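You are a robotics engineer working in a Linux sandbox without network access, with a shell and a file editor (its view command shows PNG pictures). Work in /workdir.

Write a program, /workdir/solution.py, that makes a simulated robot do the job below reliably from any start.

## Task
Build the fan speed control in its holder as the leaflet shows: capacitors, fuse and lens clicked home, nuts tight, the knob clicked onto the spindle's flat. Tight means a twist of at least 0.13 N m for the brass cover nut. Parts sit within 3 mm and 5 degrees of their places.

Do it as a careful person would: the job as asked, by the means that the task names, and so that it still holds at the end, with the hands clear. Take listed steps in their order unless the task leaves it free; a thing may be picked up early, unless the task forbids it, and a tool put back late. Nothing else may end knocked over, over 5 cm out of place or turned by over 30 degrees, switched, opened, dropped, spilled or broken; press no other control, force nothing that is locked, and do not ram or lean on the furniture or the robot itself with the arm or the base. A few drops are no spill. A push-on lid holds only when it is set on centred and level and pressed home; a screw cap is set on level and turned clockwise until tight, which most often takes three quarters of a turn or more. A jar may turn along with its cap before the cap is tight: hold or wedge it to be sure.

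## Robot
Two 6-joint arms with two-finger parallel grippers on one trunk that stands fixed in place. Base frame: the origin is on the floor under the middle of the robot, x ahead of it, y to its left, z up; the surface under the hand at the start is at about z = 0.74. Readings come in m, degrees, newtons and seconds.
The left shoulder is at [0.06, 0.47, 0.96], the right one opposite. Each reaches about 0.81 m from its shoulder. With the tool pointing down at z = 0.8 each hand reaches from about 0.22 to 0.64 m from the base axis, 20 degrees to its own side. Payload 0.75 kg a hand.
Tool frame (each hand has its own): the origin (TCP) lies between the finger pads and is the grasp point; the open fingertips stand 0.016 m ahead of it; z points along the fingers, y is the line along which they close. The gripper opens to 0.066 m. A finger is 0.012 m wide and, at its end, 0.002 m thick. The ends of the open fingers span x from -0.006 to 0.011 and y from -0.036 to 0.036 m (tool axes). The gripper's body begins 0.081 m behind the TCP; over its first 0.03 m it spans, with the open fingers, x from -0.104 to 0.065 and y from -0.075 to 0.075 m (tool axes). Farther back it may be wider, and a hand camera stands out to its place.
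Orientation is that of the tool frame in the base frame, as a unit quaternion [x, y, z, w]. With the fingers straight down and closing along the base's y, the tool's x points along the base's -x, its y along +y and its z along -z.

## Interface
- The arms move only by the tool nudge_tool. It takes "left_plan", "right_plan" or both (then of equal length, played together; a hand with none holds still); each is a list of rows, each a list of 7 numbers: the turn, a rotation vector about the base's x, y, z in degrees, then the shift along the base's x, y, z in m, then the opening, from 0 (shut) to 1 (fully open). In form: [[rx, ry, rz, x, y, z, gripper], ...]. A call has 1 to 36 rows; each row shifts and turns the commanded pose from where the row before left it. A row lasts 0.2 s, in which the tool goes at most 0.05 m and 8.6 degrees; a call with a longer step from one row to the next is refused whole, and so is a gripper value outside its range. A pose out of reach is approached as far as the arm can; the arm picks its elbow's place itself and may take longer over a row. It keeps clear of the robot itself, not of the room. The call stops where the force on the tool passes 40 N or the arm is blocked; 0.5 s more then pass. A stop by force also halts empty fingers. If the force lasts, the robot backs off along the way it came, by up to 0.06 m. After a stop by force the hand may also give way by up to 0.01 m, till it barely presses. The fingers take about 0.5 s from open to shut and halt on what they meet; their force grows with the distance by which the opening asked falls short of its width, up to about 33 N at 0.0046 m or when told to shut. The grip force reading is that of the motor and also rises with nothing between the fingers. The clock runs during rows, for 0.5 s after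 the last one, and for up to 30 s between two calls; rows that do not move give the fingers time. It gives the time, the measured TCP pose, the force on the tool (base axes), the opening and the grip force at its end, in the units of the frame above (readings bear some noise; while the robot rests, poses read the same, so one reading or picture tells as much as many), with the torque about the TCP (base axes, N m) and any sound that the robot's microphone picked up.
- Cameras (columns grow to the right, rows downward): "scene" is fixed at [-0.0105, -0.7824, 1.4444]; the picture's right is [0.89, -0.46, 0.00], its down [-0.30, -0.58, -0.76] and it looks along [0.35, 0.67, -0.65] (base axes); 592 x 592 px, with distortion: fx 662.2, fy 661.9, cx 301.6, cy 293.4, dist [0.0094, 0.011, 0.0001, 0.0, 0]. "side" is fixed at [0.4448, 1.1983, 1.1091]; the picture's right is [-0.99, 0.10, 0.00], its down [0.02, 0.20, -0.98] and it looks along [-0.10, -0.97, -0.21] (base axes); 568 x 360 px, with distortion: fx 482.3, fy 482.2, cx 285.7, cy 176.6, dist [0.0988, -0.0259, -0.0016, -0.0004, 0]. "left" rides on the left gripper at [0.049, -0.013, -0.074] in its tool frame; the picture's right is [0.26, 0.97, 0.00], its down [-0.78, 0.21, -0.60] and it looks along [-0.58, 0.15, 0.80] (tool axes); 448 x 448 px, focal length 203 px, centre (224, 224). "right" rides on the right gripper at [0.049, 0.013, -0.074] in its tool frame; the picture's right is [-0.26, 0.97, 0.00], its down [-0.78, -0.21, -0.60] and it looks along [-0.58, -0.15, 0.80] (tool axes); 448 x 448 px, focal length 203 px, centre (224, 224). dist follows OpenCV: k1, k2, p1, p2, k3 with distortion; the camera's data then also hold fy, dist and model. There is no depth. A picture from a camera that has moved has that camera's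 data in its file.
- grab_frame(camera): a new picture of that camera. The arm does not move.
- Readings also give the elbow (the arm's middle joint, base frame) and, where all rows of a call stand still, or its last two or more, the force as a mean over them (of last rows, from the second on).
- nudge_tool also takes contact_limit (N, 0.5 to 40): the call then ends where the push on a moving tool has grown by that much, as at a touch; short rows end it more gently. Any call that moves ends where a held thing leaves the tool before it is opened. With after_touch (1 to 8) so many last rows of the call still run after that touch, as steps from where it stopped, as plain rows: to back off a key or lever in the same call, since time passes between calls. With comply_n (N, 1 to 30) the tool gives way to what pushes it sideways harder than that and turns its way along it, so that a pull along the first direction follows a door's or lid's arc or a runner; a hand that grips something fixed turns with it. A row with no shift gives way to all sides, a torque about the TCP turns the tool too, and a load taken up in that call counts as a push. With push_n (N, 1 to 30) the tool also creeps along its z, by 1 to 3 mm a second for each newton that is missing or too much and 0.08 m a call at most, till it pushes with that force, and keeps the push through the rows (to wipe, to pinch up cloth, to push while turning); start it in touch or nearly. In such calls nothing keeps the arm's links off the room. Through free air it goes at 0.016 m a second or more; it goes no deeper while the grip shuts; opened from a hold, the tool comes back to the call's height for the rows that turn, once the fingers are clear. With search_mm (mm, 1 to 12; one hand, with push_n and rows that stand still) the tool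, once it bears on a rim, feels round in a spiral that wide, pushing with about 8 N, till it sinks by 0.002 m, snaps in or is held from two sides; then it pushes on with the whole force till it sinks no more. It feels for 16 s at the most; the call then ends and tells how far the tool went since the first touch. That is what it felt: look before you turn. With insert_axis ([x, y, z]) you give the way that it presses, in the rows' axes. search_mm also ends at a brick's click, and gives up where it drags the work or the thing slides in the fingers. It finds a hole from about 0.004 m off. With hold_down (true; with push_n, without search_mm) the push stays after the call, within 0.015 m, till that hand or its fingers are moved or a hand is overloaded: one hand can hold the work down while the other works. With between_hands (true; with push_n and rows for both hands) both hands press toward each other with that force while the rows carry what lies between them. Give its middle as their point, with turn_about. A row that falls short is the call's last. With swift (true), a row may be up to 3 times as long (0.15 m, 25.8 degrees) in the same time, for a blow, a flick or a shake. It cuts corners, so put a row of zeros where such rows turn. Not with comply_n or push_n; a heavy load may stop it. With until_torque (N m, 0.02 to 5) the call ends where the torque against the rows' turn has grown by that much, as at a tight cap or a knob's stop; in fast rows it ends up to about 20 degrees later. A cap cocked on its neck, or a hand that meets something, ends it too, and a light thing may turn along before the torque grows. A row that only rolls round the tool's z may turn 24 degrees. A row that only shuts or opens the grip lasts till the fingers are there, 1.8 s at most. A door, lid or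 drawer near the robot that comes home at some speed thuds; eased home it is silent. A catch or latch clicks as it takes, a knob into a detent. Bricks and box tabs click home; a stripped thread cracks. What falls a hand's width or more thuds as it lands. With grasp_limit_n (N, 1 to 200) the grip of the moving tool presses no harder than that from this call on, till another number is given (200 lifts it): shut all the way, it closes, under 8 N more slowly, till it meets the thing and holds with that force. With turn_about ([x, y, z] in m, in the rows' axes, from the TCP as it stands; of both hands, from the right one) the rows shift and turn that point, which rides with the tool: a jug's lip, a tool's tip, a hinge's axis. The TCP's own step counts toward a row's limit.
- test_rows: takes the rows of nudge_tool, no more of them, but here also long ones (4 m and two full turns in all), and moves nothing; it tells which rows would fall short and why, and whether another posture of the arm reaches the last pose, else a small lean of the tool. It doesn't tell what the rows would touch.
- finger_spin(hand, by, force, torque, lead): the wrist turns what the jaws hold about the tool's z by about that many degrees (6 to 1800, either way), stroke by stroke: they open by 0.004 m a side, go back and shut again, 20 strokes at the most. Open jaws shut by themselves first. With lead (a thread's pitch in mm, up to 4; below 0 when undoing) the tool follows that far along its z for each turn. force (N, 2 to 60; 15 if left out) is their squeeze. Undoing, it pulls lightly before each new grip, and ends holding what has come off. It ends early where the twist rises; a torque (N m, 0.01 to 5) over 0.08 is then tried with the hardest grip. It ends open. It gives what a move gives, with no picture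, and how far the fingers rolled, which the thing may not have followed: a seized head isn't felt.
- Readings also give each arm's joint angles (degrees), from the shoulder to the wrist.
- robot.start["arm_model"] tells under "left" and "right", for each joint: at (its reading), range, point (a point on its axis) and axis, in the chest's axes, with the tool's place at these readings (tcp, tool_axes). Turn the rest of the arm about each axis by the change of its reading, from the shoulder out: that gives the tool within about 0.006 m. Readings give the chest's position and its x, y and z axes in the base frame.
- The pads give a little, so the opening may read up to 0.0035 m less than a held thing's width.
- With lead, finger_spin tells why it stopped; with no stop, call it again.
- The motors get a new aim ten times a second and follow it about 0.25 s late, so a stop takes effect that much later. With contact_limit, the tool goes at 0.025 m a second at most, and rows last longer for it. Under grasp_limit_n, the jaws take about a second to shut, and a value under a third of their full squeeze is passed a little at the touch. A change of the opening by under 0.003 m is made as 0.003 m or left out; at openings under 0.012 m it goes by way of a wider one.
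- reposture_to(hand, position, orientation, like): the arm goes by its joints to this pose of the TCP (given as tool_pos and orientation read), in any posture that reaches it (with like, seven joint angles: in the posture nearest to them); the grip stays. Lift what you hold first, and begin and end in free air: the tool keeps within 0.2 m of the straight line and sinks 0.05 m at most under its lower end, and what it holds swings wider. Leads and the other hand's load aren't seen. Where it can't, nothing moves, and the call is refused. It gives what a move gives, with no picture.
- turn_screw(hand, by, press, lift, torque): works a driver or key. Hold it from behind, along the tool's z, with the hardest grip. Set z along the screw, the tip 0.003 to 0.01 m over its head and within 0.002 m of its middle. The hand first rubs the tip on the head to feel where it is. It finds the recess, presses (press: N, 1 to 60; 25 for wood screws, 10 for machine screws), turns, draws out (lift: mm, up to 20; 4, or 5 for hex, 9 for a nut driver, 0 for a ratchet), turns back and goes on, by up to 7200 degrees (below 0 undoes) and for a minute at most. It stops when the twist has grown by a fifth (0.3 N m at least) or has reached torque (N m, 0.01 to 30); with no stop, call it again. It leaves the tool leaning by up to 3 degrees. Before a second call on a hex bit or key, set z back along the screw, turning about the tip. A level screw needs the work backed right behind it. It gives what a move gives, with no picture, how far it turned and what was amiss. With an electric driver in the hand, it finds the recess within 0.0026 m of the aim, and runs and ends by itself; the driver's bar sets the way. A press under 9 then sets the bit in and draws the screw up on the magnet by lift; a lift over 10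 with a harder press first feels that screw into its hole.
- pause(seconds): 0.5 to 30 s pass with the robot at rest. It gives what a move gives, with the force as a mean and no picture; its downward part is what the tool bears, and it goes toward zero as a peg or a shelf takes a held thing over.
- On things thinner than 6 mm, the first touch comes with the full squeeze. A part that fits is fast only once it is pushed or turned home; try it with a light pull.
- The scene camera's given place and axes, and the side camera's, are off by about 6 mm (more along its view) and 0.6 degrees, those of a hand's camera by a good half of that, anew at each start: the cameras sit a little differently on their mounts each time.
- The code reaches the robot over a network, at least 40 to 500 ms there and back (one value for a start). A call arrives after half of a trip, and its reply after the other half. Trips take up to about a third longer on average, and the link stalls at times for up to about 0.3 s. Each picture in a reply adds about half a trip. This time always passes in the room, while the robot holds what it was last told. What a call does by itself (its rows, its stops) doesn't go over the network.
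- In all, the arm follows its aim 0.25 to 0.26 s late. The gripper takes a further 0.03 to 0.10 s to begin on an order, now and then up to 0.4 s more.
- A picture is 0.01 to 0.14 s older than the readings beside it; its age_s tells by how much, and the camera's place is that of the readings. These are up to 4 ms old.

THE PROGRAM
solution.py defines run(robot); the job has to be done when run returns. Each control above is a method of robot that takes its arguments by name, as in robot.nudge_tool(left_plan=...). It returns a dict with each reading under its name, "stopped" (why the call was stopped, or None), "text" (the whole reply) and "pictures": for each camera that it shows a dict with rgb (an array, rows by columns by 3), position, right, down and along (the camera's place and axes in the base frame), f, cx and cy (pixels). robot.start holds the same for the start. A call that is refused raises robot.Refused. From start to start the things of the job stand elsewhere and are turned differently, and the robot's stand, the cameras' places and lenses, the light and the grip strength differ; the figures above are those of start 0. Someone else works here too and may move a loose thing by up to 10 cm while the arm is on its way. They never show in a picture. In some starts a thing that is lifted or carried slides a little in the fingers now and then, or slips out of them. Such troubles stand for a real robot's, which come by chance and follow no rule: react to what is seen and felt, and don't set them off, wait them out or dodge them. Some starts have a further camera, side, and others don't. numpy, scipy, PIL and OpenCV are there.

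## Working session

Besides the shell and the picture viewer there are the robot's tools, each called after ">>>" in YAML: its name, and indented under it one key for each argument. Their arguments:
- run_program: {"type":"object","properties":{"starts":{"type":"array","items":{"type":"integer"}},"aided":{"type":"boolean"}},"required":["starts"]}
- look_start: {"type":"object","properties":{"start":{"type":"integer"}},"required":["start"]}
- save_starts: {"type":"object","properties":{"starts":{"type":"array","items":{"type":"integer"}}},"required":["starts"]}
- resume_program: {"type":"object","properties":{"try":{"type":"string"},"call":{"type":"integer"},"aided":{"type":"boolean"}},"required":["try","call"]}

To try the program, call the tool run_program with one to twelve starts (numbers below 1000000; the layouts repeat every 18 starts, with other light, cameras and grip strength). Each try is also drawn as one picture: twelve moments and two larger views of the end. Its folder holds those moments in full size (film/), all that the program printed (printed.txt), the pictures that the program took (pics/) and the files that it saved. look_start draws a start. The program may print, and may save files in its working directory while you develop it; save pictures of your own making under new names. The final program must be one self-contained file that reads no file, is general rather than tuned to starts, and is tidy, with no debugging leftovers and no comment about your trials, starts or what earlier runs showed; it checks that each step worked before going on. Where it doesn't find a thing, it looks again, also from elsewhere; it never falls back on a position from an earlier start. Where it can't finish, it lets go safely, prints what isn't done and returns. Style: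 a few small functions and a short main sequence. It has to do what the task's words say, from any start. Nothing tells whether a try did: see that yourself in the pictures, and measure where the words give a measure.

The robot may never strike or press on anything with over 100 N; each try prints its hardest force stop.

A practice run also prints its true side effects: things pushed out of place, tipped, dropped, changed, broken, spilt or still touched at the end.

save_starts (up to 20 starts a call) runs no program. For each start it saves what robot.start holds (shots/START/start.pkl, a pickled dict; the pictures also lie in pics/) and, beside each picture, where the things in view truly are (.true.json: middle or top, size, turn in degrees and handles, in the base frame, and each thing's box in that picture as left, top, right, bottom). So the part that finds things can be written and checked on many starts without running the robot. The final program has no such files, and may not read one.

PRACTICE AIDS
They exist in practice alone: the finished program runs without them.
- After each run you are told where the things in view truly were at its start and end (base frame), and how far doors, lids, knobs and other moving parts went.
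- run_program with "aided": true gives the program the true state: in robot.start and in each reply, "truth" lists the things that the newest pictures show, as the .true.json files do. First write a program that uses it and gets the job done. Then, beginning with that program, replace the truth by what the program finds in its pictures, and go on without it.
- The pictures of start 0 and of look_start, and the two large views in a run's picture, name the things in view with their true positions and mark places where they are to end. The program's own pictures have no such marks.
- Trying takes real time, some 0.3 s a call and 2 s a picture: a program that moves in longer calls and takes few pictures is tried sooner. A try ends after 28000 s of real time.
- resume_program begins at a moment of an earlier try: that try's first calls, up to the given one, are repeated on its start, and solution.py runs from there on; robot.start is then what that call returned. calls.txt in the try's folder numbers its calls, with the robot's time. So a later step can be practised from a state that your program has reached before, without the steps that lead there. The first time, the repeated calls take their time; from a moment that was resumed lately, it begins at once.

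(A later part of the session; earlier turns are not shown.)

```bash
cd /workdir && cat src/work.py
```

```text
# ---------------------------------------------------------------- picking up and putting down

def see_load(room, arm, part, fresh=False):
    """Check how the part sits in the fingers; what is known of that is only given up for a much better match."""
    view, = room.prepare([arm.look()], part.name)
    tool = arm.tool
    held, pinch = tool @ arm.load[1], apply(tool, FINGERTIP)
    across = unit(np.cross(tool[:3, 1], pinch - view.camera[:3, 3]))
    frame = pose(np.c_[across, tool[:3, 1], np.cross(across, tool[:3, 1])])

    def fit(lean, freedom, reaches):
        T = shift(pinch) @ turn(tool[:3, 1], lean) @ shift(-pinch) @ held
        lever = np.block([[np.eye(3), -cross_matrix(pinch - T[:3, 3])], [np.zeros((3, 3)), np.eye(3)]])
        return refine([view], part.shape, T, lever.T @ spread(*freedom, frame) @ lever, reaches)

    kept = fit(0, (.01, .01), (1.5,))
    shifted = fit(0, ((2, .3, .01), (.5, .01, .5)), (12, 8, 5, 3, 2, 1.5))
    turned = max((fit(lean, ((1, .3, .02), (.5, 8, .5)), (9, 6, 4, 2, 1.5)) for lean in (0, 14, -14, 30, -30)),
                 key=lambda fit: fit.share)
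    best = shifted if shifted.share > kept.share + (0 if fresh else .1) else kept
    best = turned if turned.share > max(kept.share, shifted.share) + .2 else best
    report('load', part.name, [f is best for f in (kept, shifted, turned)].index(True), np.array([f.share for f in (kept, shifted, turned)]), mmdeg(step_between(arm.load[1], inverse(tool) @ best.pose)), views=[view], part=part, T=best.pose, held=held)
    if best.share < .2:
        raise Setback(f'the {part.name} does not show in the fingers as it should')
    arm.load = (part.shape, inverse(tool) @ best.pose)
    if turn_apart(np.eye(4)[None], held, best.pose) > 7:
        raise Setback(f'the {part.name} has turned in the fingers')
    if part.pointed:
        pointing = refine([view], part.shape, best.pose, spread((.6, .6, .3), (.3, .3, 8)), (4, 3, 2, 1.5))
        arm.load = (part.shape, arm.load[1] @ turn(Z, np.degrees(step_between(best.pose, pointing.pose)[5])))
        report('pointing', np.degrees(step_between(best.pose, pointing.pose)[5]), np.degrees(np.arctan2(*pointing.pose[1::-1, 0])), truth_of(part, best.pose), truth_of(PARTS[5], best.pose))
    return view


def approach(room, part, carry):
    """Bring the open hand before the part; gives the tool pose to grip it at, as now seen."""
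    arm, before = carry.arm, room.pose_of(part.name)
    room.take_turn(arm)
    arm.opening = max(carry.opening, .045)
    room.travel(arm, arm.joints(carry.pick @ shift(-BACK_OFF * Z)))
    views = room.prepare([arm.look()], part.name)
    fit = refine(views, part.shape, before, spread((1.5, 1.5, .3), (.1, .1, 2)), (7, 5, 3, 2, 1.5))
    report('approach', part.name, fit.share, mmdeg(step_between(before, fit.pose)), views=views, part=part, T=fit.pose)
    if fit.share < .3:
        raise Setback(f'the {part.name} is not where it was')
    return fit.pose @ inverse(before) @ carry.pick


def pick(room, part, carry, tool):
    arm, arm.opening = carry.arm, carry.opening
    Stroke(arm, tool, FINGERTIP).reach(tool, (1.1, 1.1, 1.6))
    arm.grip(0)
    report('gripped', arm.width * 1e3, carry.width * 1e3)
    if not -3 * MM - carry.width / 20 < arm.width - carry.width < 2 * MM:
        arm.grip(carry.opening)
        raise Setback(f'the fingers missed the {part.name}')
    off = step_between(shift(FINGERTIP), inverse(arm.tool) @ tool @ shift(FINGERTIP)) * [1, 0, 1, 0, 1, 0]
    arm.load, arm.heard = (part.shape, nudged(shift(FINGERTIP), off) @ inverse(carry.grasp @ shift(FINGERTIP))), ''
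    del room.things[part.name]
    arm.glide(shift(lift_for(part) * Z) @ arm.tool, .2)
    see_load(room, arm, part, fresh=True)


def back_off(room, arm, part):
    """Open as wide as there is room for, so as not to drag the part, and draw back."""
    way = arm.joints(arm.tool @ shift(np.outer([0, -.3, -1], BACK_OFF * Z)))
    arm.grip(next((width for width in arm.width + np.array([20, 13]) * MM
                   if room.clearance(arm, way, width, ignore=[part.name]).min() > 3 * MM), arm.width + 6.5 * MM))
    arm.glide(arm.tool @ shift(-BACK_OFF * Z), .25)


def let_go(room, arm, part):
    room.things[part.name] = (part.shape, arm.tool @ arm.load[1])
    arm.load = None
    back_off(room, arm, part)


def put(room, arm, part, target):
    """Set the part down on the table."""
    room.travel(arm, arm.joints(shift(25 * MM * Z) @ target @ inverse(arm.load[1])))
    tool = shift(3 * MM * Z) @ target @ inverse(arm.load[1])
    stroke = Stroke(arm, tool, apply(arm.load[1], part.shape.middle))
    stroke.reach(tool, 2, 2)
    stroke.go(3.5 * MM)
    report('put', mmdeg(step_between(target, arm.tool @ arm.load[1])))
    let_go(room, arm, part)


def free_hand(room, arm):
    """After a setback: rise from whatever is near, and set down what the hand still holds."""
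    part = next((part for part in PARTS if arm.load and part.shape is arm.load[0]), None)
    if part and arm.width < 2.5 * MM:
        room.things[part.name] = (part.shape, part.resting(part.rests[0], np.r_[apply(arm.tool, FINGERTIP)[:2], TABLE_Z]))
        part = arm.load = None
    if part and part.name in room.fitted:
        part = arm.load = None
    if not part and arm.opening == 0:
        arm.grip(arm.width + 10 * MM)
    if room.clearance(arm, arm.q, arm.width, arm.load)[0] < 8 * MM:
        try:
            arm.glide(shift(lift_for(part or PARTS[0]) * Z) @ arm.tool, .2)
        except Setback:
            if part:
                let_go(room, arm, part)
            raise
    if part:
        put(room, arm, part, free_stop(room, arm, part))


def loose_beside(room, part, within):
    """The other loose parts that come this near the part, nearest first."""
    points = apply(room.pose_of(part.name), part.shape.skin_points)
    gaps = {other: other.shape.distance(apply(inverse(room.pose_of(other.name)), points)).min() for other in PARTS
            if other is not part and other.name in room.things.keys() - room.fitted}
    return sorted((other for other in gaps if gaps[other] < within), key=gaps.get)


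def lying_on(room, part):
    return [other for other in loose_beside(room, part, 5 * MM) if np.isfinite(
        cast([room.things[part.name]], apply(room.pose_of(other.name), other.shape.middle), -Z[None])[0][0])]


def make_room(room, part):
    """Move what lies on the part to a free spot; else the part itself, else what lies beside it."""
    for other in lying_on(room, part) or [part, *loose_beside(room, part, 25 * MM)]:
        if other is not part:
            locate(room, other)
        carry = any_carry(room, other)
        if carry:
            report('aside', other.name, carry.arm.side, carry.width * 1e3, describe(carry.pick))
            with room.trying(other, carry.grasp):
                pick(room, other, carry, approach(room, other, carry))
            return put(room, carry.arm, other, free_stop(room, carry.arm, other))
    raise Setback(f'no hand gets at the {part.name}')


# ---------------------------------------------------------------- fitting

HOVER = 2.5 * MM


def see_assembly(room, view):
    """The base's pose as this picture has it, judged by the cover once that is on."""
    name, shape = ('cover', room.things['cover'][0]) if 'cover' in room.fitted else ('base', BASE)
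    others = [thing for key, thing in room.things.items() if key != name]
    loads = [(arm.load[0], arm.tool @ arm.load[1]) for arm in room.arms if arm.load]
    view.expect(others + loads + [(HOLDER, room.pose_of('base'))])
    fit = refine([view], shape, room.pose_of(name), spread((1.2, 1.2, .2), (.05, .05, .4)), (6, 4, 3, 2, 1.5))
    report('assembly', fit.share, mmdeg(step_between(room.pose_of(name), fit.pose)), views=[view], shape=name, T=fit.pose)
    return fit.pose if fit.share > .3 else room.pose_of(name)


def hover(room, arm, part, place):
    """Bring the part just over its place. Gives the stroke that does so, and the place as now seen."""
    above = lambda home: shift((part.entry + HOVER) * Z) @ home @ inverse(arm.load[1])
    room.travel(arm, arm.joints(shift(2 * Stroke.LENGTH * Z) @ above(room.pose_of('base') @ place)))
    home = see_assembly(room, see_load(room, arm, part)) @ place
    stroke = Stroke(arm, above(home), arm.load[1][:3, 3])
    stroke.reach(above(home), (.7, .7, 1.2), 3)
    missed = stroke.miss(above(home))
    home = see_assembly(room, see_load(room, arm, part)) @ place
    stroke.correct(stroke.miss(above(home)) - missed)
    return stroke, home


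def feelers(part, radii):
    """Steps aside from the place, and turns, at which to feel for it: first none, then a spiral of these radii."""
    radii = np.r_[0, 0, 0, radii]
    count = np.arange(len(radii))
    return np.c_[radii[:, None] * MM * turn(Z, 137.5 * count)[:, :3, 0], np.zeros((len(radii), 2)),
                 np.radians(part.wiggle) * (count % 3 - 1) * radii]


def push_in(part, stroke, height, rim, aimed):
    """Follow the part down while it gives way, then press it. True if it is home."""
    arm, bottom = stroke.arm, part.entry + HOVER
    while stroke.depth < bottom and height() < rim + HOVER - stroke.depth + 1.5 * MM and not arm.clicked:
        stroke.press(min(stroke.depth + max(2.5 * MM, part.entry / 6), bottom), 2.5)
        report('lowered', stroke.depth * 1e3, height() * 1e3, arm.force)
    for force in (8, 15, 19, 23, 27) if part.clicks else (5,):
        entered = height() < rim - 2 * MM
        if arm.clicked or not (entered or aimed and force <= 15):
            break
        stroke.press(stroke.depth, force)
        report('press', force, height() * 1e3, arm.force)
    low = height() < part.slack + rim - part.entry
    if low or entered or aimed:
        stroke.press(stroke.depth, 0)
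    return arm.clicked if part.clicks else low


def feel_home(part, stroke, home, steps):
    """Try the steps with light strokes, and push the part home where it enters. True if it is in."""
    arm = stroke.arm
    height = lambda: (arm.tool @ arm.load[1])[2, 3] - home[2, 3]
    landings, sunk = [part.entry], 0
    for step, following in zip(steps, np.roll(steps, -1, 0)):
        stroke.go(HOVER + 2.5 * MM, 2.5)
        miss = stroke.miss(nudged(home, step) @ inverse(arm.load[1])) * [1, 1, 0, 0, 0, 1]
        report('peck', step[:2] * 1e3, mmdeg(step_between(home, arm.tool @ arm.load[1])), arm.force)
        landings.append(height())
        rim = max(part.entry, np.percentile(landings, 70, method='lower'))
        aimed = np.linalg.norm(miss[:2] - step[:2]) < np.linalg.norm(step[:2]) + 1.3 * MM
        if push_in(part, stroke, height, rim, aimed):
            return True
        sunk += height() < rim - part.entry / 2
        if sunk == 3:
            return not part.clicks
        stroke.correct(.5 * miss + following - step)
    return False


def seat(room, arm, part, place):
    """Feel for the part's place; failing that, rise, look afresh and feel more widely."""
    for radii in np.linspace(.6, 1.7, 9), np.linspace(.6, 2.8, 12):
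        if feel_home(part, *hover(room, arm, part, place), feelers(part, radii)):
            return
        arm.glide(shift(lift_for(part) * Z) @ arm.tool, .2)
    raise Setback(f'the {part.name} does not go home')


def in_place(room, part):
    aside, above, turned = off_place(room, part, room.pose_of(part.name))
    report('off', part.name, aside * 1e3, above * 1e3, turned)
    if part.name in room.screwed:
        return aside < 10 * MM
    return aside < 2.5 * MM and above < max(part.slack, 3.5 * MM) and turned < (7 if part.name == 'spindle' else 4.5)


def see_placed(room, arm, part):
    """Measure the part against the assembly, from two sides."""
    home, views = room.pose_of('base') @ part.place, [arm.look()]
    arm.opening = FULL_WIDTH
    views += filter(None, [look_at(room, arm, apply(home, part.shape.middle), .125 + part.shape.radii.max() * .8, views, -.3)])
    for view in views:
        view.camera = room.pose_of('base') @ inverse(see_assembly(room, view)) @ view.camera
    room.prepare(views, part.name)
    guesses = [shift(share * part.entry * Z) @ home for share in (0, .4, 1)]
    guesses += list(home @ turn(Z, [-40, -20, 20, 40])) if part.name == 'spindle' else []
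    fits = [refine(views, part.shape, guess, spread(2, (3, 3, 6)), (7, 5, 3, 2, 1.5)) for guess in guesses]
    best = max(fits, key=lambda fit: (fit.share - .3) * fit.length)
    report('placed', part.name, np.array([f.share for f in fits]), mmdeg(step_between(home, best.pose)), truth_of(part, home), views=views, part=part, T=best.pose)
    if best.share < .33:
        raise Setback(f'the {part.name} does not show in its place')
    room.things[part.name] = (part.shape, best.pose)


# ---------------------------------------------------------------- turning the spindle and the knob

def see_turn(view, part, home):
    """The fit of the part near its place in a close picture. Steel mirrors the cover, so colours tell nothing."""
    view.rgb, view.maps[STEEL], view.maps[CREAM] = 6 * view.rgb, *np.full((2, *view.rgb.shape[:2]), 255, np.uint8)
    best = lambda guesses, *how: max((refine([view], part.shape, T, *how) for T in guesses), key=lambda fit: fit.share)
    rough = best(shift(np.array(list(product((-2, 0, 2), (-2, 0, 2), [0]))) * MM) @ home, spread((2, 2, 1), (.3, .3, 3)), (7, 4, 2))
    return best(rough.pose @ turn(Z, [-24, -12, 0, 12, 24]), spread((1.5, 1.5, 1), (1, 1, 15)), (4, 3, 2, 1.5, 1.5))


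def turned_by(room, part):
    """Degrees by which the part is turned from its place, judged in slanting views till three of them agree."""
    home, angles = room.pose_of('base') @ part.place, []
    middle = apply(home, part.shape.middle)
    for headings, arm, k in product(((45, 30), (55, 15)), room.arms, (0, 1)):
        arm.opening, wish = FULL_WIDTH, apply(home @ turn(Z, -arm.sign * headings[k]), np.array([20., 0, -24])) - home[:3, 3]
        view = look_at(room, arm, middle, .044 + 1.5 * part.shape.high[1], row=-.7, wish=wish)
        fit = view and see_turn(room.prepare([view], part.name)[0], part, home)
        if fit and fit.share > .5:
            angles.append(np.degrees(step_between(home, fit.pose)[5]))
        if fit: report('turn', part.name, arm.side, describe(view.camera), fit.share, mmdeg(step_between(home, fit.pose)), truth_of(part, home), views=[view], part=part, T=fit.pose)
        if len(angles) > 2 and np.sort(np.abs(angles - np.median(angles)))[2] < 2.5:
            break
    if not angles:
        raise Setback(f'the {part.name} does not show in its place')
    return np.median(angles)


def square_up(room, part):
    """Turn the part on its axis till it points the right way."""
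    for _ in range(5):
        off = turned_by(room, part)
        if abs(off) < 2.3:
            return
        carry = any_carry(room, part)
        if not carry:
            break
        arm, arm.opening = carry.arm, carry.opening
        room.take_turn(arm)
        room.travel(arm, arm.joints(carry.pick @ shift(-BACK_OFF * Z)))
        seen = see_assembly(room, arm.look()) @ inverse(room.pose_of('base'))
        Stroke(arm, seen @ carry.pick, FINGERTIP).reach(seen @ carry.pick, (.8, .8, 1.5))
        arm.grip(0)
        report('square', part.name, off, describe(carry.pick), arm.width * 1e3)
        turns = turn_at((seen @ room.pose_of(part.name))[:3, 3], np.linspace(0, -np.clip(off, -25, 25), 6)[1:])
        arm.follow(arm.joints(turns @ arm.tool), .4, free=False)
        back_off(room, arm, part)
    raise Setback(f'the {part.name} does not point the right way')


# ---------------------------------------------------------------- turning the nuts

NUT_OPENING, NUT_HEAD = 28 * MM, 18 * MM * Z
THREAD = 2250  # degrees that the hand turns to run a nut down, with what is lost in each stroke
TIGHT, JUST_TIGHT = .16, .14  # N m, with a margin for the error of few readings, and of many
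FULL_GRIP = 12.4 * MM, 15.7 * MM  # the opening when the nut's head lies on the soft pads


def sweep_for(room, part, depth, steps):
    """The arm, and up to so many tool poses 5 degrees apart, that turn the nut clockwise with the fingertips this
    far past its head's middle. A nearly straight elbow is hard to steer, so that way counts for less."""
    headings, best = np.arange(360, -360, -5), (0,)
    centre = apply(room.pose_of(part.name), NUT_HEAD)
    for arm, tilt, flip, (elbow, worth) in product(room.arms, range(0, 56, 5), (0, 180), ((48, 1.1), (35, 1), (28, .55))):
        tools = hand_pose(centre, headings, tilt, flip) @ shift(depth * Z - FINGERTIP)
        q = arm.joints(tools)
        good = (strain(q) < 1.6) & (q[:, 2] > elbow) & np.r_[True, np.abs(np.diff(q, axis=0)).max(1) < 12]
        if good.any():
            raised = arm.joints(shift(depth / 4 * Z) @ tools[good])
            good[good] = room.clearance(arm, raised, NUT_OPENING, ignore=[part.name], far=5 * MM) > 3 * MM
        for run in np.split(np.arange(len(q)), np.flatnonzero(~good)):
            run = run[1:][max(0, len(run) - steps - 1) // 2:][:steps]
            if len(run) > 4:
                best = max(best, ((len(run) - 2) * worth * (1 - tilt / 200), arm, tools[run]), key=lambda option: option[0])
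    if len(best) == 1:
        raise Setback(f'no hand can turn the {part.name}')
    return best[1:]


def come_to_nut(room, part, depth, steps):
    """Bring a hand before the nut; gives the arm and the poses of its sweep, reckoned from the nut's foot."""
    foot = room.pose_of(part.name)[:3, 3]
    room.things[part.name] = (part.shape, shift(foot))
    arm, tools = sweep_for(room, part, depth, steps)
    report('sweep', arm.side, len(tools) * 5, describe(tools[0]), describe(tools[-1]), arm.joints(tools)[:, 2].min())
    room.take_turn(arm)
    arm.opening = NUT_OPENING
    room.travel(arm, arm.joints(tools[0] @ shift(-BACK_OFF * Z)))
    return arm, shift(-foot) @ tools


def see_nut(room, arm, part):
    """Where the nut's foot is now."""
    views = room.prepare([arm.look()], part.name)
    fit = refine(views, part.shape, room.pose_of(part.name), spread(1, .1), (4, 3, 2, 1.5))
    report('nut', fit.share, off_place(room, part, fit.pose)[1] * 1e3, truth_of(part, fit.pose), views=views, part=part, T=fit.pose)
    if fit.share < .3:
        raise Setback(f'the {part.name} does not show on its stud')
    room.things[part.name] = (part.shape, shift(fit.pose[:3, 3]))
    return fit.pose[:3, 3]


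def run_down(room, part):
    """Spin the nut down with the fingertips, which slip on it once it bears."""
    is_down = lambda: room.screwed.get(part.name, 0) > THREAD and off_place(room, part, room.pose_of(part.name))[1] < 2.5 * MM
    if is_down():
        return
    arm, tools = come_to_nut(room, part, 4 * MM, 30)
    angles, lag = -5. * np.arange(1, len(tools)), np.zeros(3)
    for count in range(int(1.4 * THREAD / -angles[-1])):
        foot = see_nut(room, arm, part)
        if is_down():
            return arm.glide(arm.tool @ shift(-BACK_OFF * Z), .25)
        tool = shift(foot) @ tools[0]
        miss = apply(tool, FINGERTIP) - apply(arm.tool, FINGERTIP)
        lag += .5 * miss.clip(-4 * MM, 4 * MM) if count else 0
        if np.linalg.norm(miss) > 4 * MM:
            Stroke(arm, tool, FINGERTIP).reach(tool, (1.5, 1.5, 2))
        arm.grip(0)
        arm.follow(arm.joints(shift(-3 * MM * Z) @ turn_at(foot, angles) @ arm.tool), .9, free=False)
        room.screwed[part.name] = room.screwed.get(part.name, 0) - angles[-1]
        report('turned', arm.width * 1e3, room.screwed[part.name], apply(inverse(arm.tool), foot + NUT_HEAD) * 1e3)
        arm.grip(NUT_OPENING)
        arm.follow(arm.joints(shift(foot + lag) @ tools[::-1]))
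    raise Setback(f'the {part.name} does not run down')


def tighten(room, part):
    """Turn the nut on with the full grip, till the twist is TIGHT more than that of the same strokes with open fingers."""
    arm, tools = come_to_nut(room, part, 16.5 * MM, 10)
    pulls = np.linspace(0, 5 - 5 * len(tools), 9)[1:].reshape(4, 2)
    idle, twists = [], [0]
    for count in range(18):
        foot = see_nut(room, arm, part)
        Stroke(arm, shift(foot) @ tools[0], FINGERTIP).reach(shift(foot) @ tools[0], (1.3, 1.3, 1), 6)
        arm.grip(0 if count > 1 else NUT_OPENING)
        start = arm.tool
        each = [arm.pull(foot, turn_at(foot, angles) @ start) for angles in pulls]
        twist = np.mean(each)
        report('twist', arm.width * 1e3, np.array(each), twist - np.mean(idle or 0), apply(inverse(start), foot + NUT_HEAD) * 1e3, apply(inverse(arm.tool), foot + NUT_HEAD) * 1e3, arm.force)
        if count <= 1:
            idle.append(twist)
        elif arm.width > FULL_GRIP[1]:
            tools = tools @ shift(MM * Z)
        elif arm.width > FULL_GRIP[0]:
            twists.append(twist - np.mean(idle))
        arm.grip(NUT_OPENING)
        arm.glide(shift(9 * MM * Z) @ arm.tool)
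        borne = max(np.mean(twists[-2:]), np.mean(twists[-6:]) * (len(twists) > 9))
        if borne > (TIGHT if len(twists) < 10 else JUST_TIGHT):
            print(f'The {part.name} takes a twist of {borne:.2f} N m.')
            see_nut(room, arm, part)
            return arm.glide(arm.tool @ shift(-BACK_OFF * Z), .25)
        arm.follow(arm.joints(shift(foot + 9 * MM * Z) @ tools[::-1]))
    raise Setback(f'the {part.name} does not come tight')
```

```bash
cd /workdir && cat src/plan.py src/main.py
```

```text
# ---------------------------------------------------------------- choosing grasps, and stops on the table between them

HAND_HULL = Solid(np.r_[FINGERS[0].corners, FINGERS[1].corners, HAND_BODY.corners] / MM, FINGER, 999).corners
BACK_OFF, COST_PER_CARRY = 45 * MM, 1.5
# Leans of a plug, with their costs, that bring the wrist of a slanting hand nearer to its shoulder.
SKEWS = [(np.eye(4), 0)] + [(turn(axis, angle), (angle / 2) ** 1.6) for angle in (2, 3.5, 5) for axis in (X, -X, -Y)]
Carry = namedtuple('Carry', 'arm grasp width opening pick target last')


def lift_for(part):
    return max(35 * MM, part.entry + 12 * MM)


def stops_for(room, part, now, rests):
    """Poses on the table with room round them: near where the part is now, and near the base on both sides."""
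    spots = np.dstack([CHART, np.full(CHART.shape[:2], TABLE_Z)])
    gaps = np.min([shape.distance(apply(inverse(T), spots + 6 * MM * Z)).clip(None, .03)
                   for name, (shape, T) in room.things.items() if name not in (part.name, 'table')], 0).astype(np.float32)
    wishes = [apply(now, part.shape.middle)]
    wishes += [apply(room.pose_of('base'), np.array([-.115, y, 0])) for y in (0, -.05, .05, -.12, .12, -.22, .22)]
    distances = np.linalg.norm(CHART - np.array(wishes)[:, None, None, :2], axis=-1) + 9 * (room.inland < 35 * MM)
    stops, half = [], int(np.linalg.norm(part.shape.high - part.shape.middle) / CHART_STEP) + 1
    for rest in rests:
        for yaw in range(0, 1 if part.round and abs(rest[2, 2]) > .99 else 360, 15):
            T, footprint = part.resting(turn(Z, yaw) @ rest, 0 * Z), np.zeros((2 * half + 1,) * 2, np.uint8)
            corners = np.int32(apply(T, part.shape.corners)[:, 1::-1] / CHART_STEP + half + .5)
            free = cv2.erode(gaps, cv2.fillConvexPoly(footprint, cv2.convexHull(corners), 1))
            costs = (distances - free + 9 * (free < 7 * MM)).reshape(len(wishes), -1)
            stops += [shift(spots.reshape(-1, 3)[k]) @ T for k in set(costs.argmin(1)[costs.min(1) < 1])]
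    return stops


def reach_costs(arm, part, stands, last=False):
    """Rough cost of each twin and grasp for the part at each of the poses, seeing only the table and the joints.
    At the last pose the camera should look steeply down, and the shoulder needs some way left to press with."""
    grasps, widths, _, fitting = part.grasps
    twins = stands[:, None] @ part.twins
    ups = np.einsum('sti,gij->stgj', twins[..., 2, :], grasps).astype(np.float32)
    costs = np.full(ups.shape[:-1], np.inf, np.float32)
    index = np.nonzero((ups[..., 2] < -.45) & (np.abs(ups[..., 1]) < .6))
    up = ups[index]
    lowest = (up[:, :3] @ np.float32(HAND_HULL.T)).min(1) + up[:, 3] - np.abs(up[:, 1]) * widths[index[2]] / 2
    index = tuple(k[lowest > TABLE_Z + .5 * MM] for k in index)
    tools = twins[index[:2]] @ grasps[index[2]]
    q, slant = arm.joints(tools), 1 + tools[:, 2, :3] @ arm.mount[:3, 2]
    costs[index] = strain(q) + 2 * np.abs(tools[:, 2, 1]) + (slant + part.clicks * (q[:, 1] - 64).clip(0) / 2 if last else .3 * slant)
    return np.where(fitting | (not last), costs, np.inf)


def room_cost(room, arm, part, tool, width, last=False):
    """Cost of the lack of room for coming to this tool pose and rising from it, and the opening to come with."""
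    rise, spares = (part.entry + 12 * MM, [(5, 0)]) if last else (lift_for(part), [(7, .4), (13, .1), (20, 0)])
    q = arm.joints(np.array([tool @ shift(-share * BACK_OFF * Z) for share in (0, .2, .5, 1)]
                            + [shift(share * rise * Z) @ tool for share in (.3, .6, 1)]))
    if not np.isfinite(strain(q)).all() or np.abs(q - q[0]).max() > 45:
        return np.inf, width
    options = [(np.inf, width)]
    for spare, cost in spares:
        opening = min(width + spare * MM, FULL_WIDTH)
        for count in (1, len(q)):
            gap = room.clearance(arm, q[:count], opening, ignore=[part.name], far=8 * MM).min()
            if gap < .3 * MM:
                return min(options)
        options.append((cost + 1.5 * np.exp(-gap / (1.5 * MM)), opening))
    return min(options)


def cheapest_chain(costs, grasp_costs, count):
    """The cheapest carries, as (arm, grasp, from, to), from the first pose to one beyond the count; and their cost."""
    value, choices = np.where(np.arange(costs.shape[1]) < count, np.inf, 0).astype(np.float32), []
    for _ in range(4):
        onward = costs + value[:, None]
        total = costs + (onward.min(1) + grasp_costs + COST_PER_CARRY)[:, None]
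        choices.append((onward, total))
        value = np.minimum(value, total.min((0, 2)))
        if np.isfinite(value[0]) and len(choices) > 1:
            break
    chain, here = [], 0
    while np.isfinite(value[0]) and here < count:
        onward, total = choices.pop()
        arm, grasp = np.unravel_index(total[:, here].argmin(), total[:, here].shape)
        chain.append((arm, grasp, here, onward[arm, :, grasp].argmin()))
        here = chain[-1][3]
    return chain, value[0]


def grasp_costs_for(room, part):
    """What speaks against each grasp itself; those like one that has failed cost more."""
    grasps, _, costs, _ = part.grasps
    for failed in room.failed_grasps[part.name]:
        costs = costs + 1.2 * np.exp(-(turn_apart(part.twins, inverse(failed), inverse(grasps)) / 30) ** 2)
    return costs


def plan_carries(room, part, stands, goal):
    """The first carry of the cheapest chain over these poses to the goal that has room everywhere, and the chain's
    cost. A plug straightens itself in its sockets, so it may lean a little for the sake of reach."""
    (grasps, widths, _, _), grasp_costs = part.grasps, grasp_costs_for(room, part)
    skews, skew_costs = (np.array(column) for column in zip(*(SKEWS if part in PLUGS else SKEWS[:1])))
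    tips = shift(goal[:3, 3] - part.entry * Z)
    goals, count = tips @ skews @ inverse(tips) @ goal, len(stands)
    costs = np.array([np.r_[reach_costs(arm, part, stands), reach_costs(arm, part, goals, True)] for arm in room.arms])
    costs[:, count:] += skew_costs[:, None, None]
    stands = np.r_[stands, goals]
    useful = np.flatnonzero((np.isfinite(costs).any(2).sum(1) > 1).any(0))
    costs, checked = costs[..., useful], {}
    least = costs.min(2)
    while len(useful):
        chain, total = cheapest_chain(least, np.float32(grasp_costs[useful]), count)
        if not chain:
            break
        ends = [(a, s, costs[a, s, :, g].argmin(), g) for a, g, *pair in chain for s in pair]
        if all(end in checked for end in ends):
            (a, g, _, target), (tool, opening) = chain[0], checked[ends[0]]
            return Carry(room.arms[a], grasps[useful[g]], widths[useful[g]], opening, tool,
                         stands[target] @ part.twins[ends[1][2]], target >= count), total
        for a, s, t, g in [end for end in (ends[0], *ends[::-1]) if end not in checked][:1]:
            tool = stands[s] @ part.twins[t] @ grasps[useful[g]]
            cost, opening = room_cost(room, room.arms[a], part, tool, widths[useful[g]], s >= count)
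            checked[a, s, t, g] = tool, opening
            costs[a, s, t, g] += cost
            least[a, s, g] = costs[a, s, :, g].min()
    return None, np.inf


def next_carry(room, part, goal):
    """Take the part straight to its goal if that is easy, else by way of the table; None if neither will do."""
    now = room.pose_of(part.name)
    carry, cost = plan_carries(room, part, now[None], goal)
    if cost < 2 * COST_PER_CARRY + 1.5:
        return carry
    stops = [stop for stop in stops_for(room, part, now, part.stops)
             if np.linalg.norm(stop[:3, 3] - now[:3, 3]) > .02 or turn_apart(part.twins, now, stop) > 10]
    return plan_carries(room, part, np.array([now, *stops]), goal)[0]


def any_carry(room, part):
    """Any way to lift the part, or None. The fingers may come askew, as they turn the part when they shut."""
    now, yaws = room.pose_of(part.name), np.array([0, 12, -12, 24, -24])
    middle, (grasps, widths) = shift(apply(now, part.shape.middle)), part.grasps[:2]
    stands = middle @ turn(Z, yaws) @ inverse(middle) @ now
    costs = np.array([reach_costs(arm, part, stands) for arm in room.arms])
    costs += grasp_costs_for(room, part) + np.abs(yaws)[:, None, None] / 10
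    for a, s, t, g in np.argwhere(np.isfinite(costs))[np.argsort(costs[np.isfinite(costs)])]:
        tool = stands[s] @ part.twins[t] @ grasps[g]
        cost, opening = room_cost(room, room.arms[a], part, tool, widths[g] + abs(yaws[s]) / 6 * MM)
        if np.isfinite(cost):
            return Carry(room.arms[a], grasps[g], widths[g], opening, tool, None, False)
    return None


def free_stop(room, arm, part):
    """A pose on the table, or just over it, at which the arm can let go of the part as it holds it."""
    now = arm.tool @ arm.load[1]
    options = []
    for rests, extra in ((part.stops + part.rests[1:], 0), ([pose(now[:3, :3])], 3)):
        targets = (np.array(stops_for(room, part, now, rests))[:, None] @ part.twins).reshape(-1, 4, 4)
        tools = targets @ inverse(arm.load[1])
        lowest = (tools[:, 2, :3] @ HAND_HULL.T).min(1) + tools[:, 2, 3] - np.abs(tools[:, 2, 1]) * (arm.width / 2 + 4 * MM)
        drops = (TABLE_Z + MM - lowest).clip(0)
        costs = extra + strain(arm.joints(tools)) + 400 * drops + np.linalg.norm(step_between(arm.tool, tools), axis=1) / 3
        options += [(cost, shift(drop * Z) @ target) for cost, drop, target in zip(costs, drops, targets) if cost < 12]
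    for _, target in sorted(options, key=lambda option: option[0]):
        tool = target @ inverse(arm.load[1])
        if (np.isfinite(room_cost(room, arm, part, tool, arm.width)[0])
                and room.route(arm, arm.joints(shift(25 * MM * Z) @ tool)) is not None):
            return target
    raise Setback(f'there is no room to set the {part.name} down')


# ---------------------------------------------------------------- the job

def deliver(room, part, carry):
    """Seat the held part, let go of it and make sure that it sits right."""
    try:
        seat(room, carry.arm, part, inverse(room.pose_of('base')) @ carry.target)
    except Setback:
        if not (part.clicks and carry.arm.clicked):
            raise
    if part.clicks:
        room.fitted.add(part.name)
    let_go(room, carry.arm, part)
    if not part.clicks:
        see_placed(room, carry.arm, part)
        if not in_place(room, part):
            raise Setback(f'the {part.name} does not sit right')


def carry_on(room, part):
    """Take the part one carry nearer its place; True once it sits there."""
    locate(room, part)
    if not part.clicks and in_place(room, part):
        return True
    carry = None if lying_on(room, part) else next_carry(room, part, room.pose_of('base') @ part.place)
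    if carry is None:
        make_room(room, part)
        return False
    report('carry', part.name, carry.arm.side, carry.width * 1e3, describe(carry.pick), describe(carry.target @ carry.grasp), carry.last)
    with room.trying(part, carry.grasp):
        pick(room, part, carry, approach(room, part, carry))
        if carry.last:
            deliver(room, part, carry)
        else:
            put(room, carry.arm, part, carry.target)
    return carry.last


def install(room, part):
    """One go at fitting the part; True once it is fitted."""
    if part is KNOB and part.name not in room.fitted:
        square_up(room, SPINDLE_TOP)
    if part.name not in room.fitted and not carry_on(room, part):
        return False
    if part in NUTS:
        checkpoint(room, 'on', part.name)
        run_down(room, part)
        checkpoint(room, 'down', part.name)
        tighten(room, part)
    room.fitted.add(part.name)
    room.things[part.name] = (part.shape, room.pose_of('base') @ part.place)
    if part is KNOB:
        square_up(room, KNOB)
    return True


def keep_at(room, step, *what):
    """Repeat the step till it is through; after a setback free the hands and begin anew."""
    for _ in range(12):
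        try:
            for arm in room.arms:
                free_hand(room, arm)
            if step(room, *what):
                return True
        except Setback as setback:
            print(f'Setback: {setback}.')
            report('SETBACK', str(setback))
            checkpoint(room, 'setback')
    return False


def withdraw(room):
    for arm in room.arms:
        free_hand(room, arm)
        room.park(arm)
    return True


def run(robot):
    room = Room(robot)
    if keep_at(room, get_to_know):
        checkpoint(room, 'known')
        for part in PARTS:
            if not keep_at(room, install, part):
                break
            checkpoint(room, 'done', part.name)
    keep_at(room, withdraw)
    missing = [part.name for part in PARTS if part.name not in room.fitted]
    print(f'Not fitted: {", ".join(missing)}.' if missing else 'The fan speed control is built.')
```

```bash
cd /workdir && cat src/parts.py src/room.py
```

```text
# ---------------------------------------------------------------- the parts, their places and ways to hold them

FINGERTIP = np.array([3.4, 0, 15.5]) * MM
UP, FLAT, DOWN = turn(X, [0, 90, 180])


def pinches(centre, axes, width, depths, cost=0., fitting=True):
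    """Grasps that close along the axes round the centre, from all sides: (tool pose, width, cost, good for fitting)."""
    rows = []
    for axis, pitch, flip, depth in product(axes, np.arange(0, 360, 7.5), (0, 180), depths):
        across = np.cross(axis, Z) if abs(axis[2]) < .5 else X
        frame = pose(np.c_[across, axis, np.cross(across, axis)], np.multiply(centre, MM))
        tool = frame @ turn(Y, pitch) @ turn(Z, flip) @ shift(depth * MM * Z - FINGERTIP)
        rows.append((tool, width * MM, cost + .1 * (depths[-1] - depth), fitting))
    return rows


def level_axes(angles):
    return [turn(Z, angle)[:3, 0] for angle in angles]


class Part:
    """place: its pose on the base. twins: how many turns about z look alike. entry: mm above its place at which it
    first meets the rest. slack: mm above its place at which it may be let go. clicks: whether it must click home.
    wiggle: degrees by which to feel for its key, for each mm of feeling sideways.
    stops: in which of its ways to rest it may be put down. lines: thin features that tell how it is turned."""

    def __init__(self, name, solids, place, twins, rests, grasps, entry, slack=2.5, clicks=False, wiggle=0, stops=(0,), lines=()):
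        self.name, self.shape, self.place, self.clicks = name, Shape(solids), place, clicks
        self.entry, self.slack, self.wiggle, self.round = entry * MM, slack * MM, wiggle, twins > 2
        self.twins, self.rests, self.all_grasps = turn(Z, np.arange(twins) * 360 / twins), rests, grasps
        self.paint, self.stops, self.lines = solids[0].paint, [rests[k] for k in stops], np.array(lines) * MM
        if self.round and len(solids) == 1:
            self.twins = np.r_[self.twins, self.twins @ shift(2 * self.shape.middle) @ DOWN]
        self.pointed = len(lines) == 1
        self.look_alikes = turn(Z, np.arange(0, 360, 15)) if self.pointed else self.twins

    @cached_property
    def grasps(self):
        """Tool poses, widths, costs and fitness for fitting of the grasps in which only the pads touch the part."""
        tools, widths, costs, fitting = (np.array(column) for column in zip(*self.all_grasps))
        gap = np.concatenate([self.hand_gaps(tools[k:k + 96], widths[k:k + 96]) for k in range(0, len(tools), 96)]) / MM
        free = gap > 1.5
        return tools[free], widths[free], (costs + 1.2 * (2.8 - gap).clip(0))[free], fitting[free]

    def hand_gaps(self, tools, widths):
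        """How near the hand comes to the part in each grasp, with its fingers opened a little."""
        points = apply(inverse(tools), np.r_[self.shape.skin_points, self.shape.corners])
        gaps = [HAND_BODY.distance(points).min(1) - 2.5 * MM]
        for finger, side in zip(FINGERS, (-1, 1)):
            opened = side * (widths[:, None, None] / 2 + 3 * MM) * Y
            gaps += [finger.distance(points - opened, 3 * MM).min(1),
                     self.shape.distance(apply(tools, finger.corners + opened), 3 * MM).min(1)]
        return np.min(gaps, 0)

    def resting(self, rest, position):
        """Its pose when it rests in this way with its middle above the position."""
        centred = rest @ shift(-self.shape.middle)
        return shift(position - apply(centred, self.shape.corners)[:, 2].min() * Z) @ centred


def at(x, y, z, yaw=0):
    return shift(np.array([x, y, z]) * MM) @ turn(Z, yaw)


def plug_body(paint, width, depth, height, span):
    return [block((-width / 2, width / 2), (-depth / 2, depth / 2), (0, height), paint)] + [
        lathe([(.95, 0), (.95, -5), (.5, -6)], STEEL, (x, 0), 8) for x in (-span / 2, span / 2)]


def pin_lines(span):
    return [((x, 0, -1.8), (x, 0, -5.2)) for x in (-span / 2, span / 2)]


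def capacitor(colour, paint, width, depth, height, span, x):
    low, high, depths = (0, 0, 7.5), (0, 0, height - 6), (0, 2)
    grasps = pinches(low, [X], width, depths) + pinches(high, [X], width, depths, .7)
    grasps += pinches(low, [Y], depth, (0, 2, 4.5), -.3) + pinches(high, [Y], depth, (0, 2, 4.5))
    grasps += sum((pinches((off, 0, height / 2), [Z], height, depths, .7, False) for off in (-4, -2, 0, 2, 4)), [])
    return Part(f'{colour} capacitor', plug_body(paint, width, depth, height, span), at(x, 42, 7, 90), 2,
                [FLAT, turn(Y, 90), DOWN], grasps, 6, clicks=True, wiggle=.4, stops=(0, 1), lines=pin_lines(span))


def fuse():
    solids = plug_body(WHITE, 33.7, 12.4, 8.8, 22) + [block((-12.8, 12.8), (-3.8, 3.8), (8.8, 20.9), WHITE)]
    grasps = pinches((0, 0, 5), [X], 33.7, (0, 2)) + pinches((0, 0, 15.5), [X], 25.6, (0, 2), .8)
    grasps += pinches((0, 0, 15.5), [Y], 7.6, (0, 2, 4)) + pinches((0, 0, 10), [Z], 20.9, (0, 2), .7, False)
    return Part('fuse', solids, at(0, 71, 7), 2, [FLAT, turn(Y, 90), DOWN], grasps, 6, clicks=True, wiggle=.4, lines=pin_lines(22))


def disc():
    top = (8.3, 8.43)
    solids = [rod(28.1, (0, 8.4), WHITE, sides=40), rod(6.5, top, BARE), rod(2.4, top, BARE, (-19, 0), 12)]
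    solids += [rod(3.64, (8.3, 8.7), BRASS, 19 * axis[:2], 16) for axis in level_axes(range(-80, 81, 40))]
    return Part('contact disc', solids, at(0, -38, 0), 1, [UP], pinches((0, 0, 5), level_axes(range(0, 180, 10)), 56.2, (0, 2)), 10, wiggle=2)


def spindle():
    solids = [rod(7.9, (8.7, 15.9), BLACK), rod(2.9, (0, 8.7), STEEL, sides=16), rod(2.9, (15.9, 58.5), STEEL, sides=16),
              block((7.4, 22.5), (-3.1, 3.1), (10, 11), BRASS)]
    axes = level_axes(range(0, 180, 15))
    return Part('spindle', solids, at(0, -38, 1.3), 1, [UP] + [turn(X, 96) @ turn(Z, roll) for roll in (-10, 190)],
                pinches((0, 0, 28), axes, 5.8, (2, 7)), 8.7, stops=(1, 2))


def spindle_top():
    """The end of the spindle that has the flat, and stands out of the cover."""
    arc = [3 * axis[:2] for axis in level_axes(np.linspace(-113.6, 113.6, 13))]
    return Part('spindle', [Solid([(*point, z) for point in arc for z in (46.8, 58.5)], STEEL, .6)], at(0, -38, 1.3), 1, [UP],
                pinches((0, 0, 54), level_axes(range(70, 111, 10)), 6, (4,)), 0)


def spring():
    return Part('spring', [rod(5.65, (0, 15.3), COIL)], at(0, -38, 17.2), 24, [UP, FLAT],
                pinches((0, 0, 8.5), [X], 12.6, (2, 4.5)) + pinches((0, 0, 7.8), [Z], 15.6, (2, 4.5), .5, False), 42.6, 20)


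def cover():
    solids = [block((-55, 55), (-85, 85), (0, 37.8), CREAM, 3), rod(26.8, (37.8, 45.8), CREAM, (0, -38), 40),
              rod(3.3, (45.7, 45.83), BARE, (0, -38), 16),
              lathe([(4.1, 37.8), (4.1, 44.3), (2.8, 46.3)], CREAM, (16, 52), 16)]
    solids += [rod(2.8, (37.7, 37.83), BARE, (x, 8), 16) for x in (-44, 44)]
    grasps = sum((pinches((0, -38, height), level_axes([90 + off]), 53.6, [1], abs(off) / 30 + (height - 41) / 4)
                  for off in range(-30, 31, 10) for height in (41.5, 42.5, 43.5, 44.5)), [])
    return Part('cover', solids, at(0, 0, 0), 1, [UP], grasps, 24)


def nut(name, x):
    solids = [lathe([(8, 11.6), (8.8, 12.6), (8.8, 23), (8, 24)], BRASS), rod(5.45, (0, 11.6), BRASS),
              rod(2.8, (-.03, .1), BARE, sides=12)]
    grasps = pinches((0, 0, 18), [X], 17.6, (2, 4.5, 7)) + pinches((0, 0, 12), [Z], 24, (2, 4.5), .5, False)
    return Part(name, solids, at(x, 8, 37.8), 24, [FLAT, DOWN, UP], grasps, 12.7, 9.5)


def lens():
    solids = [lathe([(7.9, 0), (7.9, 10.1), (5.1, 13.7)], RED), rod(4, (-.03, .1), BARE, sides=12)]
    return Part('lens', solids, at(16, 52, 37.8), 24, [UP, FLAT, DOWN],
                pinches((0, 0, 6.5), [X], 15.8, (0, 2, 4.5)), 8.5, clicks=True)


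def knob():
    solids = [lathe([(15.7, 0), (15.7, 15), (13.7, 17.7)], BLACK, sides=32), block((3, 13.7), (-1.3, 1.3), (17.6, 17.9), WHITE)]
    grasps = pinches((0, 0, 8), level_axes(range(0, 180, 10)), 31.4, (2, 5))
    return Part('knob', solids, at(0, -38, 47), 1, [UP], grasps, 13, clicks=True, lines=[((4.5, 0, 17.9), (12, 0, 17.9))])


PLUGS = [capacitor('blue', BLUE, 33.6, 13.5, 23.7, 24, 28.5), capacitor('yellow', YELLOW, 29.8, 11.4, 20.9, 20, 0),
         capacitor('red', RED, 25.7, 10.4, 17.7, 16, -28.5), fuse()]
NUTS = [nut('near nut', -44), nut('far nut', 44)]
SPINDLE_TOP, KNOB = spindle_top(), knob()
PARTS = [*PLUGS, disc(), spindle(), spring(), cover(), *NUTS, lens(), KNOB]


# ---------------------------------------------------------------- what stands where, and ways round it

TABLE_Z, BASE_Z, TRAY_Z = .74, .7595, .752
FINGER_SKINS = [np.r_[Shape(finger.solids[:1]).skin(3.5), Shape(finger.solids[1:]).skin(8)] for finger in FINGERS]
BODY_SKIN = HAND_BODY.skin(13)
UNEXPLORED = Shape([block((0, 1000), (-1000, 1000), (0, 75), TABLE, 500)])
WALL = Shape([block((121, 300), (-900, 900), (0, 900), BACKDROP, 500)])


class Room:
    def __init__(self, robot):
        self.arms = [Arm(robot, 'right'), Arm(robot, 'left')]
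        self.things, self.inland = {'stand': (STAND, np.eye(4))}, None
        self.fitted, self.screwed, self.failed_grasps = set(), {}, {part.name: [] for part in PARTS}

    def pose_of(self, name):
        return self.things[name][1]

    @contextmanager
    def careful(self):
        """Keep well above the table while it isn't known what stands on it."""
        self.things['unexplored'] = (UNEXPLORED, shift(TABLE_Z * Z))
        try:
            yield
        finally:
            del self.things['unexplored']

    @contextmanager
    def trying(self, part, grasp):
        """Remember the grasp if what is done with it fails."""
        try:
            yield
        except Setback:
            self.failed_grasps[part.name].append(grasp)
            raise

    def prepare(self, views, *left_out):
        """Tell the views which things they should show, except those left out."""
        for view in views:
            things = [thing for name, thing in self.things.items() if name not in left_out + ('unexplored',)]
            view.expect(things, BACKDROP if 'table' in self.things else TABLE)
        return views

    def clearance(self, arm, q, width, load=None, ignore=(), far=.025):
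        """Least distance, up to far, from the hand, its forearm and its load to all else, for each set of joints."""
        frames = arm.frames(np.atleast_2d(q))
        skins = [skin + side * width / 2 * Y for skin, side in zip(FINGER_SKINS, (-1, 1))] + [BODY_SKIN]
        local = np.concatenate(skins + ([apply(load[1], load[0].skin_points)] if load else []))
        forearm = apply(frames[2], np.outer([.15, .2, .25, .3], Z))
        points = np.concatenate([apply(frames[6], local), forearm], 1).reshape(-1, 3)
        slack = np.tile(np.r_[np.interp(-local[:, 2], [.02, .08], [0, 3 * MM]), [.035] * 4], len(forearm))
        distance, floor = np.minimum(points[:, 2] - TABLE_Z - slack, far), points[:, 2] - slack - far
        for name, (shape, T) in self.things.items():
            if name not in ignore and name != 'table':
                corners = apply(T, shape.corners)
                near = np.flatnonzero(floor < corners[:, 2].max())
                for k, (low, high) in enumerate(zip(corners.min(0)[:2], corners.max(0))):
                    near = near[np.abs(points[near, k] - (low + high) / 2) < (high - low) / 2 + slack[near] + far]
                gaps = shape.distance(apply(inverse(T), points[near]), slack[near] + far) - slack[near]
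                distance[near] = np.minimum(distance[near], gaps)
        return distance.reshape(len(forearm), -1).min(1)

    def route(self, arm, goal):
        """Joint angles that lead to the goal clear of everything, or None. Less room will do near its ends."""
        check = lambda q: self.clearance(arm, q, arm.opening if arm.load is None else arm.width, arm.load)
        ends = np.array([arm.q, goal])
        if (goal != goal.clip(*JOINT_STOPS)).any():
            return None
        end_room, end_points = check(ends), arm.frames(ends)[6][:, :3, 3]
        for ample in 14 * MM, 6 * MM:
            for path in detours(arm, ends):
                away = np.linalg.norm(arm.frames(path)[6][:, None, :3, 3] - end_points, axis=2)
                needed = np.minimum((end_room - 2 * MM + .2 * away).min(1), ample)
                if (check(path[::4]) >= needed[::4]).all() and (check(path) >= needed).all():
                    return path
        return None

    def travel(self, arm, goal):
        path = self.route(arm, goal)
        if path is None:
            raise Setback(f'no free way for the {arm.side} arm')
        arm.follow(path, 1. if arm.load is None else .45 if arm.load_swings else .7)

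    def park(self, arm):
        self.travel(arm, arm.joints(hand_pose([.26, .42 * arm.sign, 1.02], -15 * arm.sign)))

    def take_turn(self, arm):
        """Clear the other arm out of the way."""
        other = self.arms[arm is self.arms[0]]
        if other.tool[1, 3] * other.sign < .38 or other.tool[2, 3] < .98:
            self.park(other)


def detours(arm, ends):
    """Paths between two sets of joint angles, ever more lifted, tucked in and drawn back at their ends."""
    pairs = lambda *values: sorted(product(values, repeat=2), key=sum)
    for back, tuck, lift in product(pairs(0, .06), (0, .5, 1), pairs(0, 7, 15, 28, 45)):
        drawn = arm.joints(shift(np.outer(back, .6 * Z - X)) @ arm.frames(ends)[6]).clip(*JOINT_STOPS)
        drawn = np.where(np.abs(drawn - ends).max(1, keepdims=True) < 60, drawn, ends)
        vias = drawn - np.outer(lift, np.eye(6)[1])
        vias[:, 1:3] += tuck * ([-15, 115] - vias[:, 1:3])
        corners = np.array([ends[0], drawn[0], *vias, drawn[1], ends[1]])
        path = np.concatenate([np.linspace(a, b, int(n * 4) + 2)[1:] for a, b, n in
                               zip(corners, corners[1:], row_lengths(arm.shoulder, corners))])
        path = arm.levelled(path) if arm.load_swings else path
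        if np.abs(np.diff(path, axis=0)).max() < 15:
            yield path


def strain(q):
    """How near joint angles come to their limits; infinite beyond them."""
    margin = np.minimum(q - JOINT_LOW, JOINT_HIGH - q)
    return np.where(margin.min(-1) > 0, np.exp(-margin.clip(0) / 10).sum(-1), np.inf)
```

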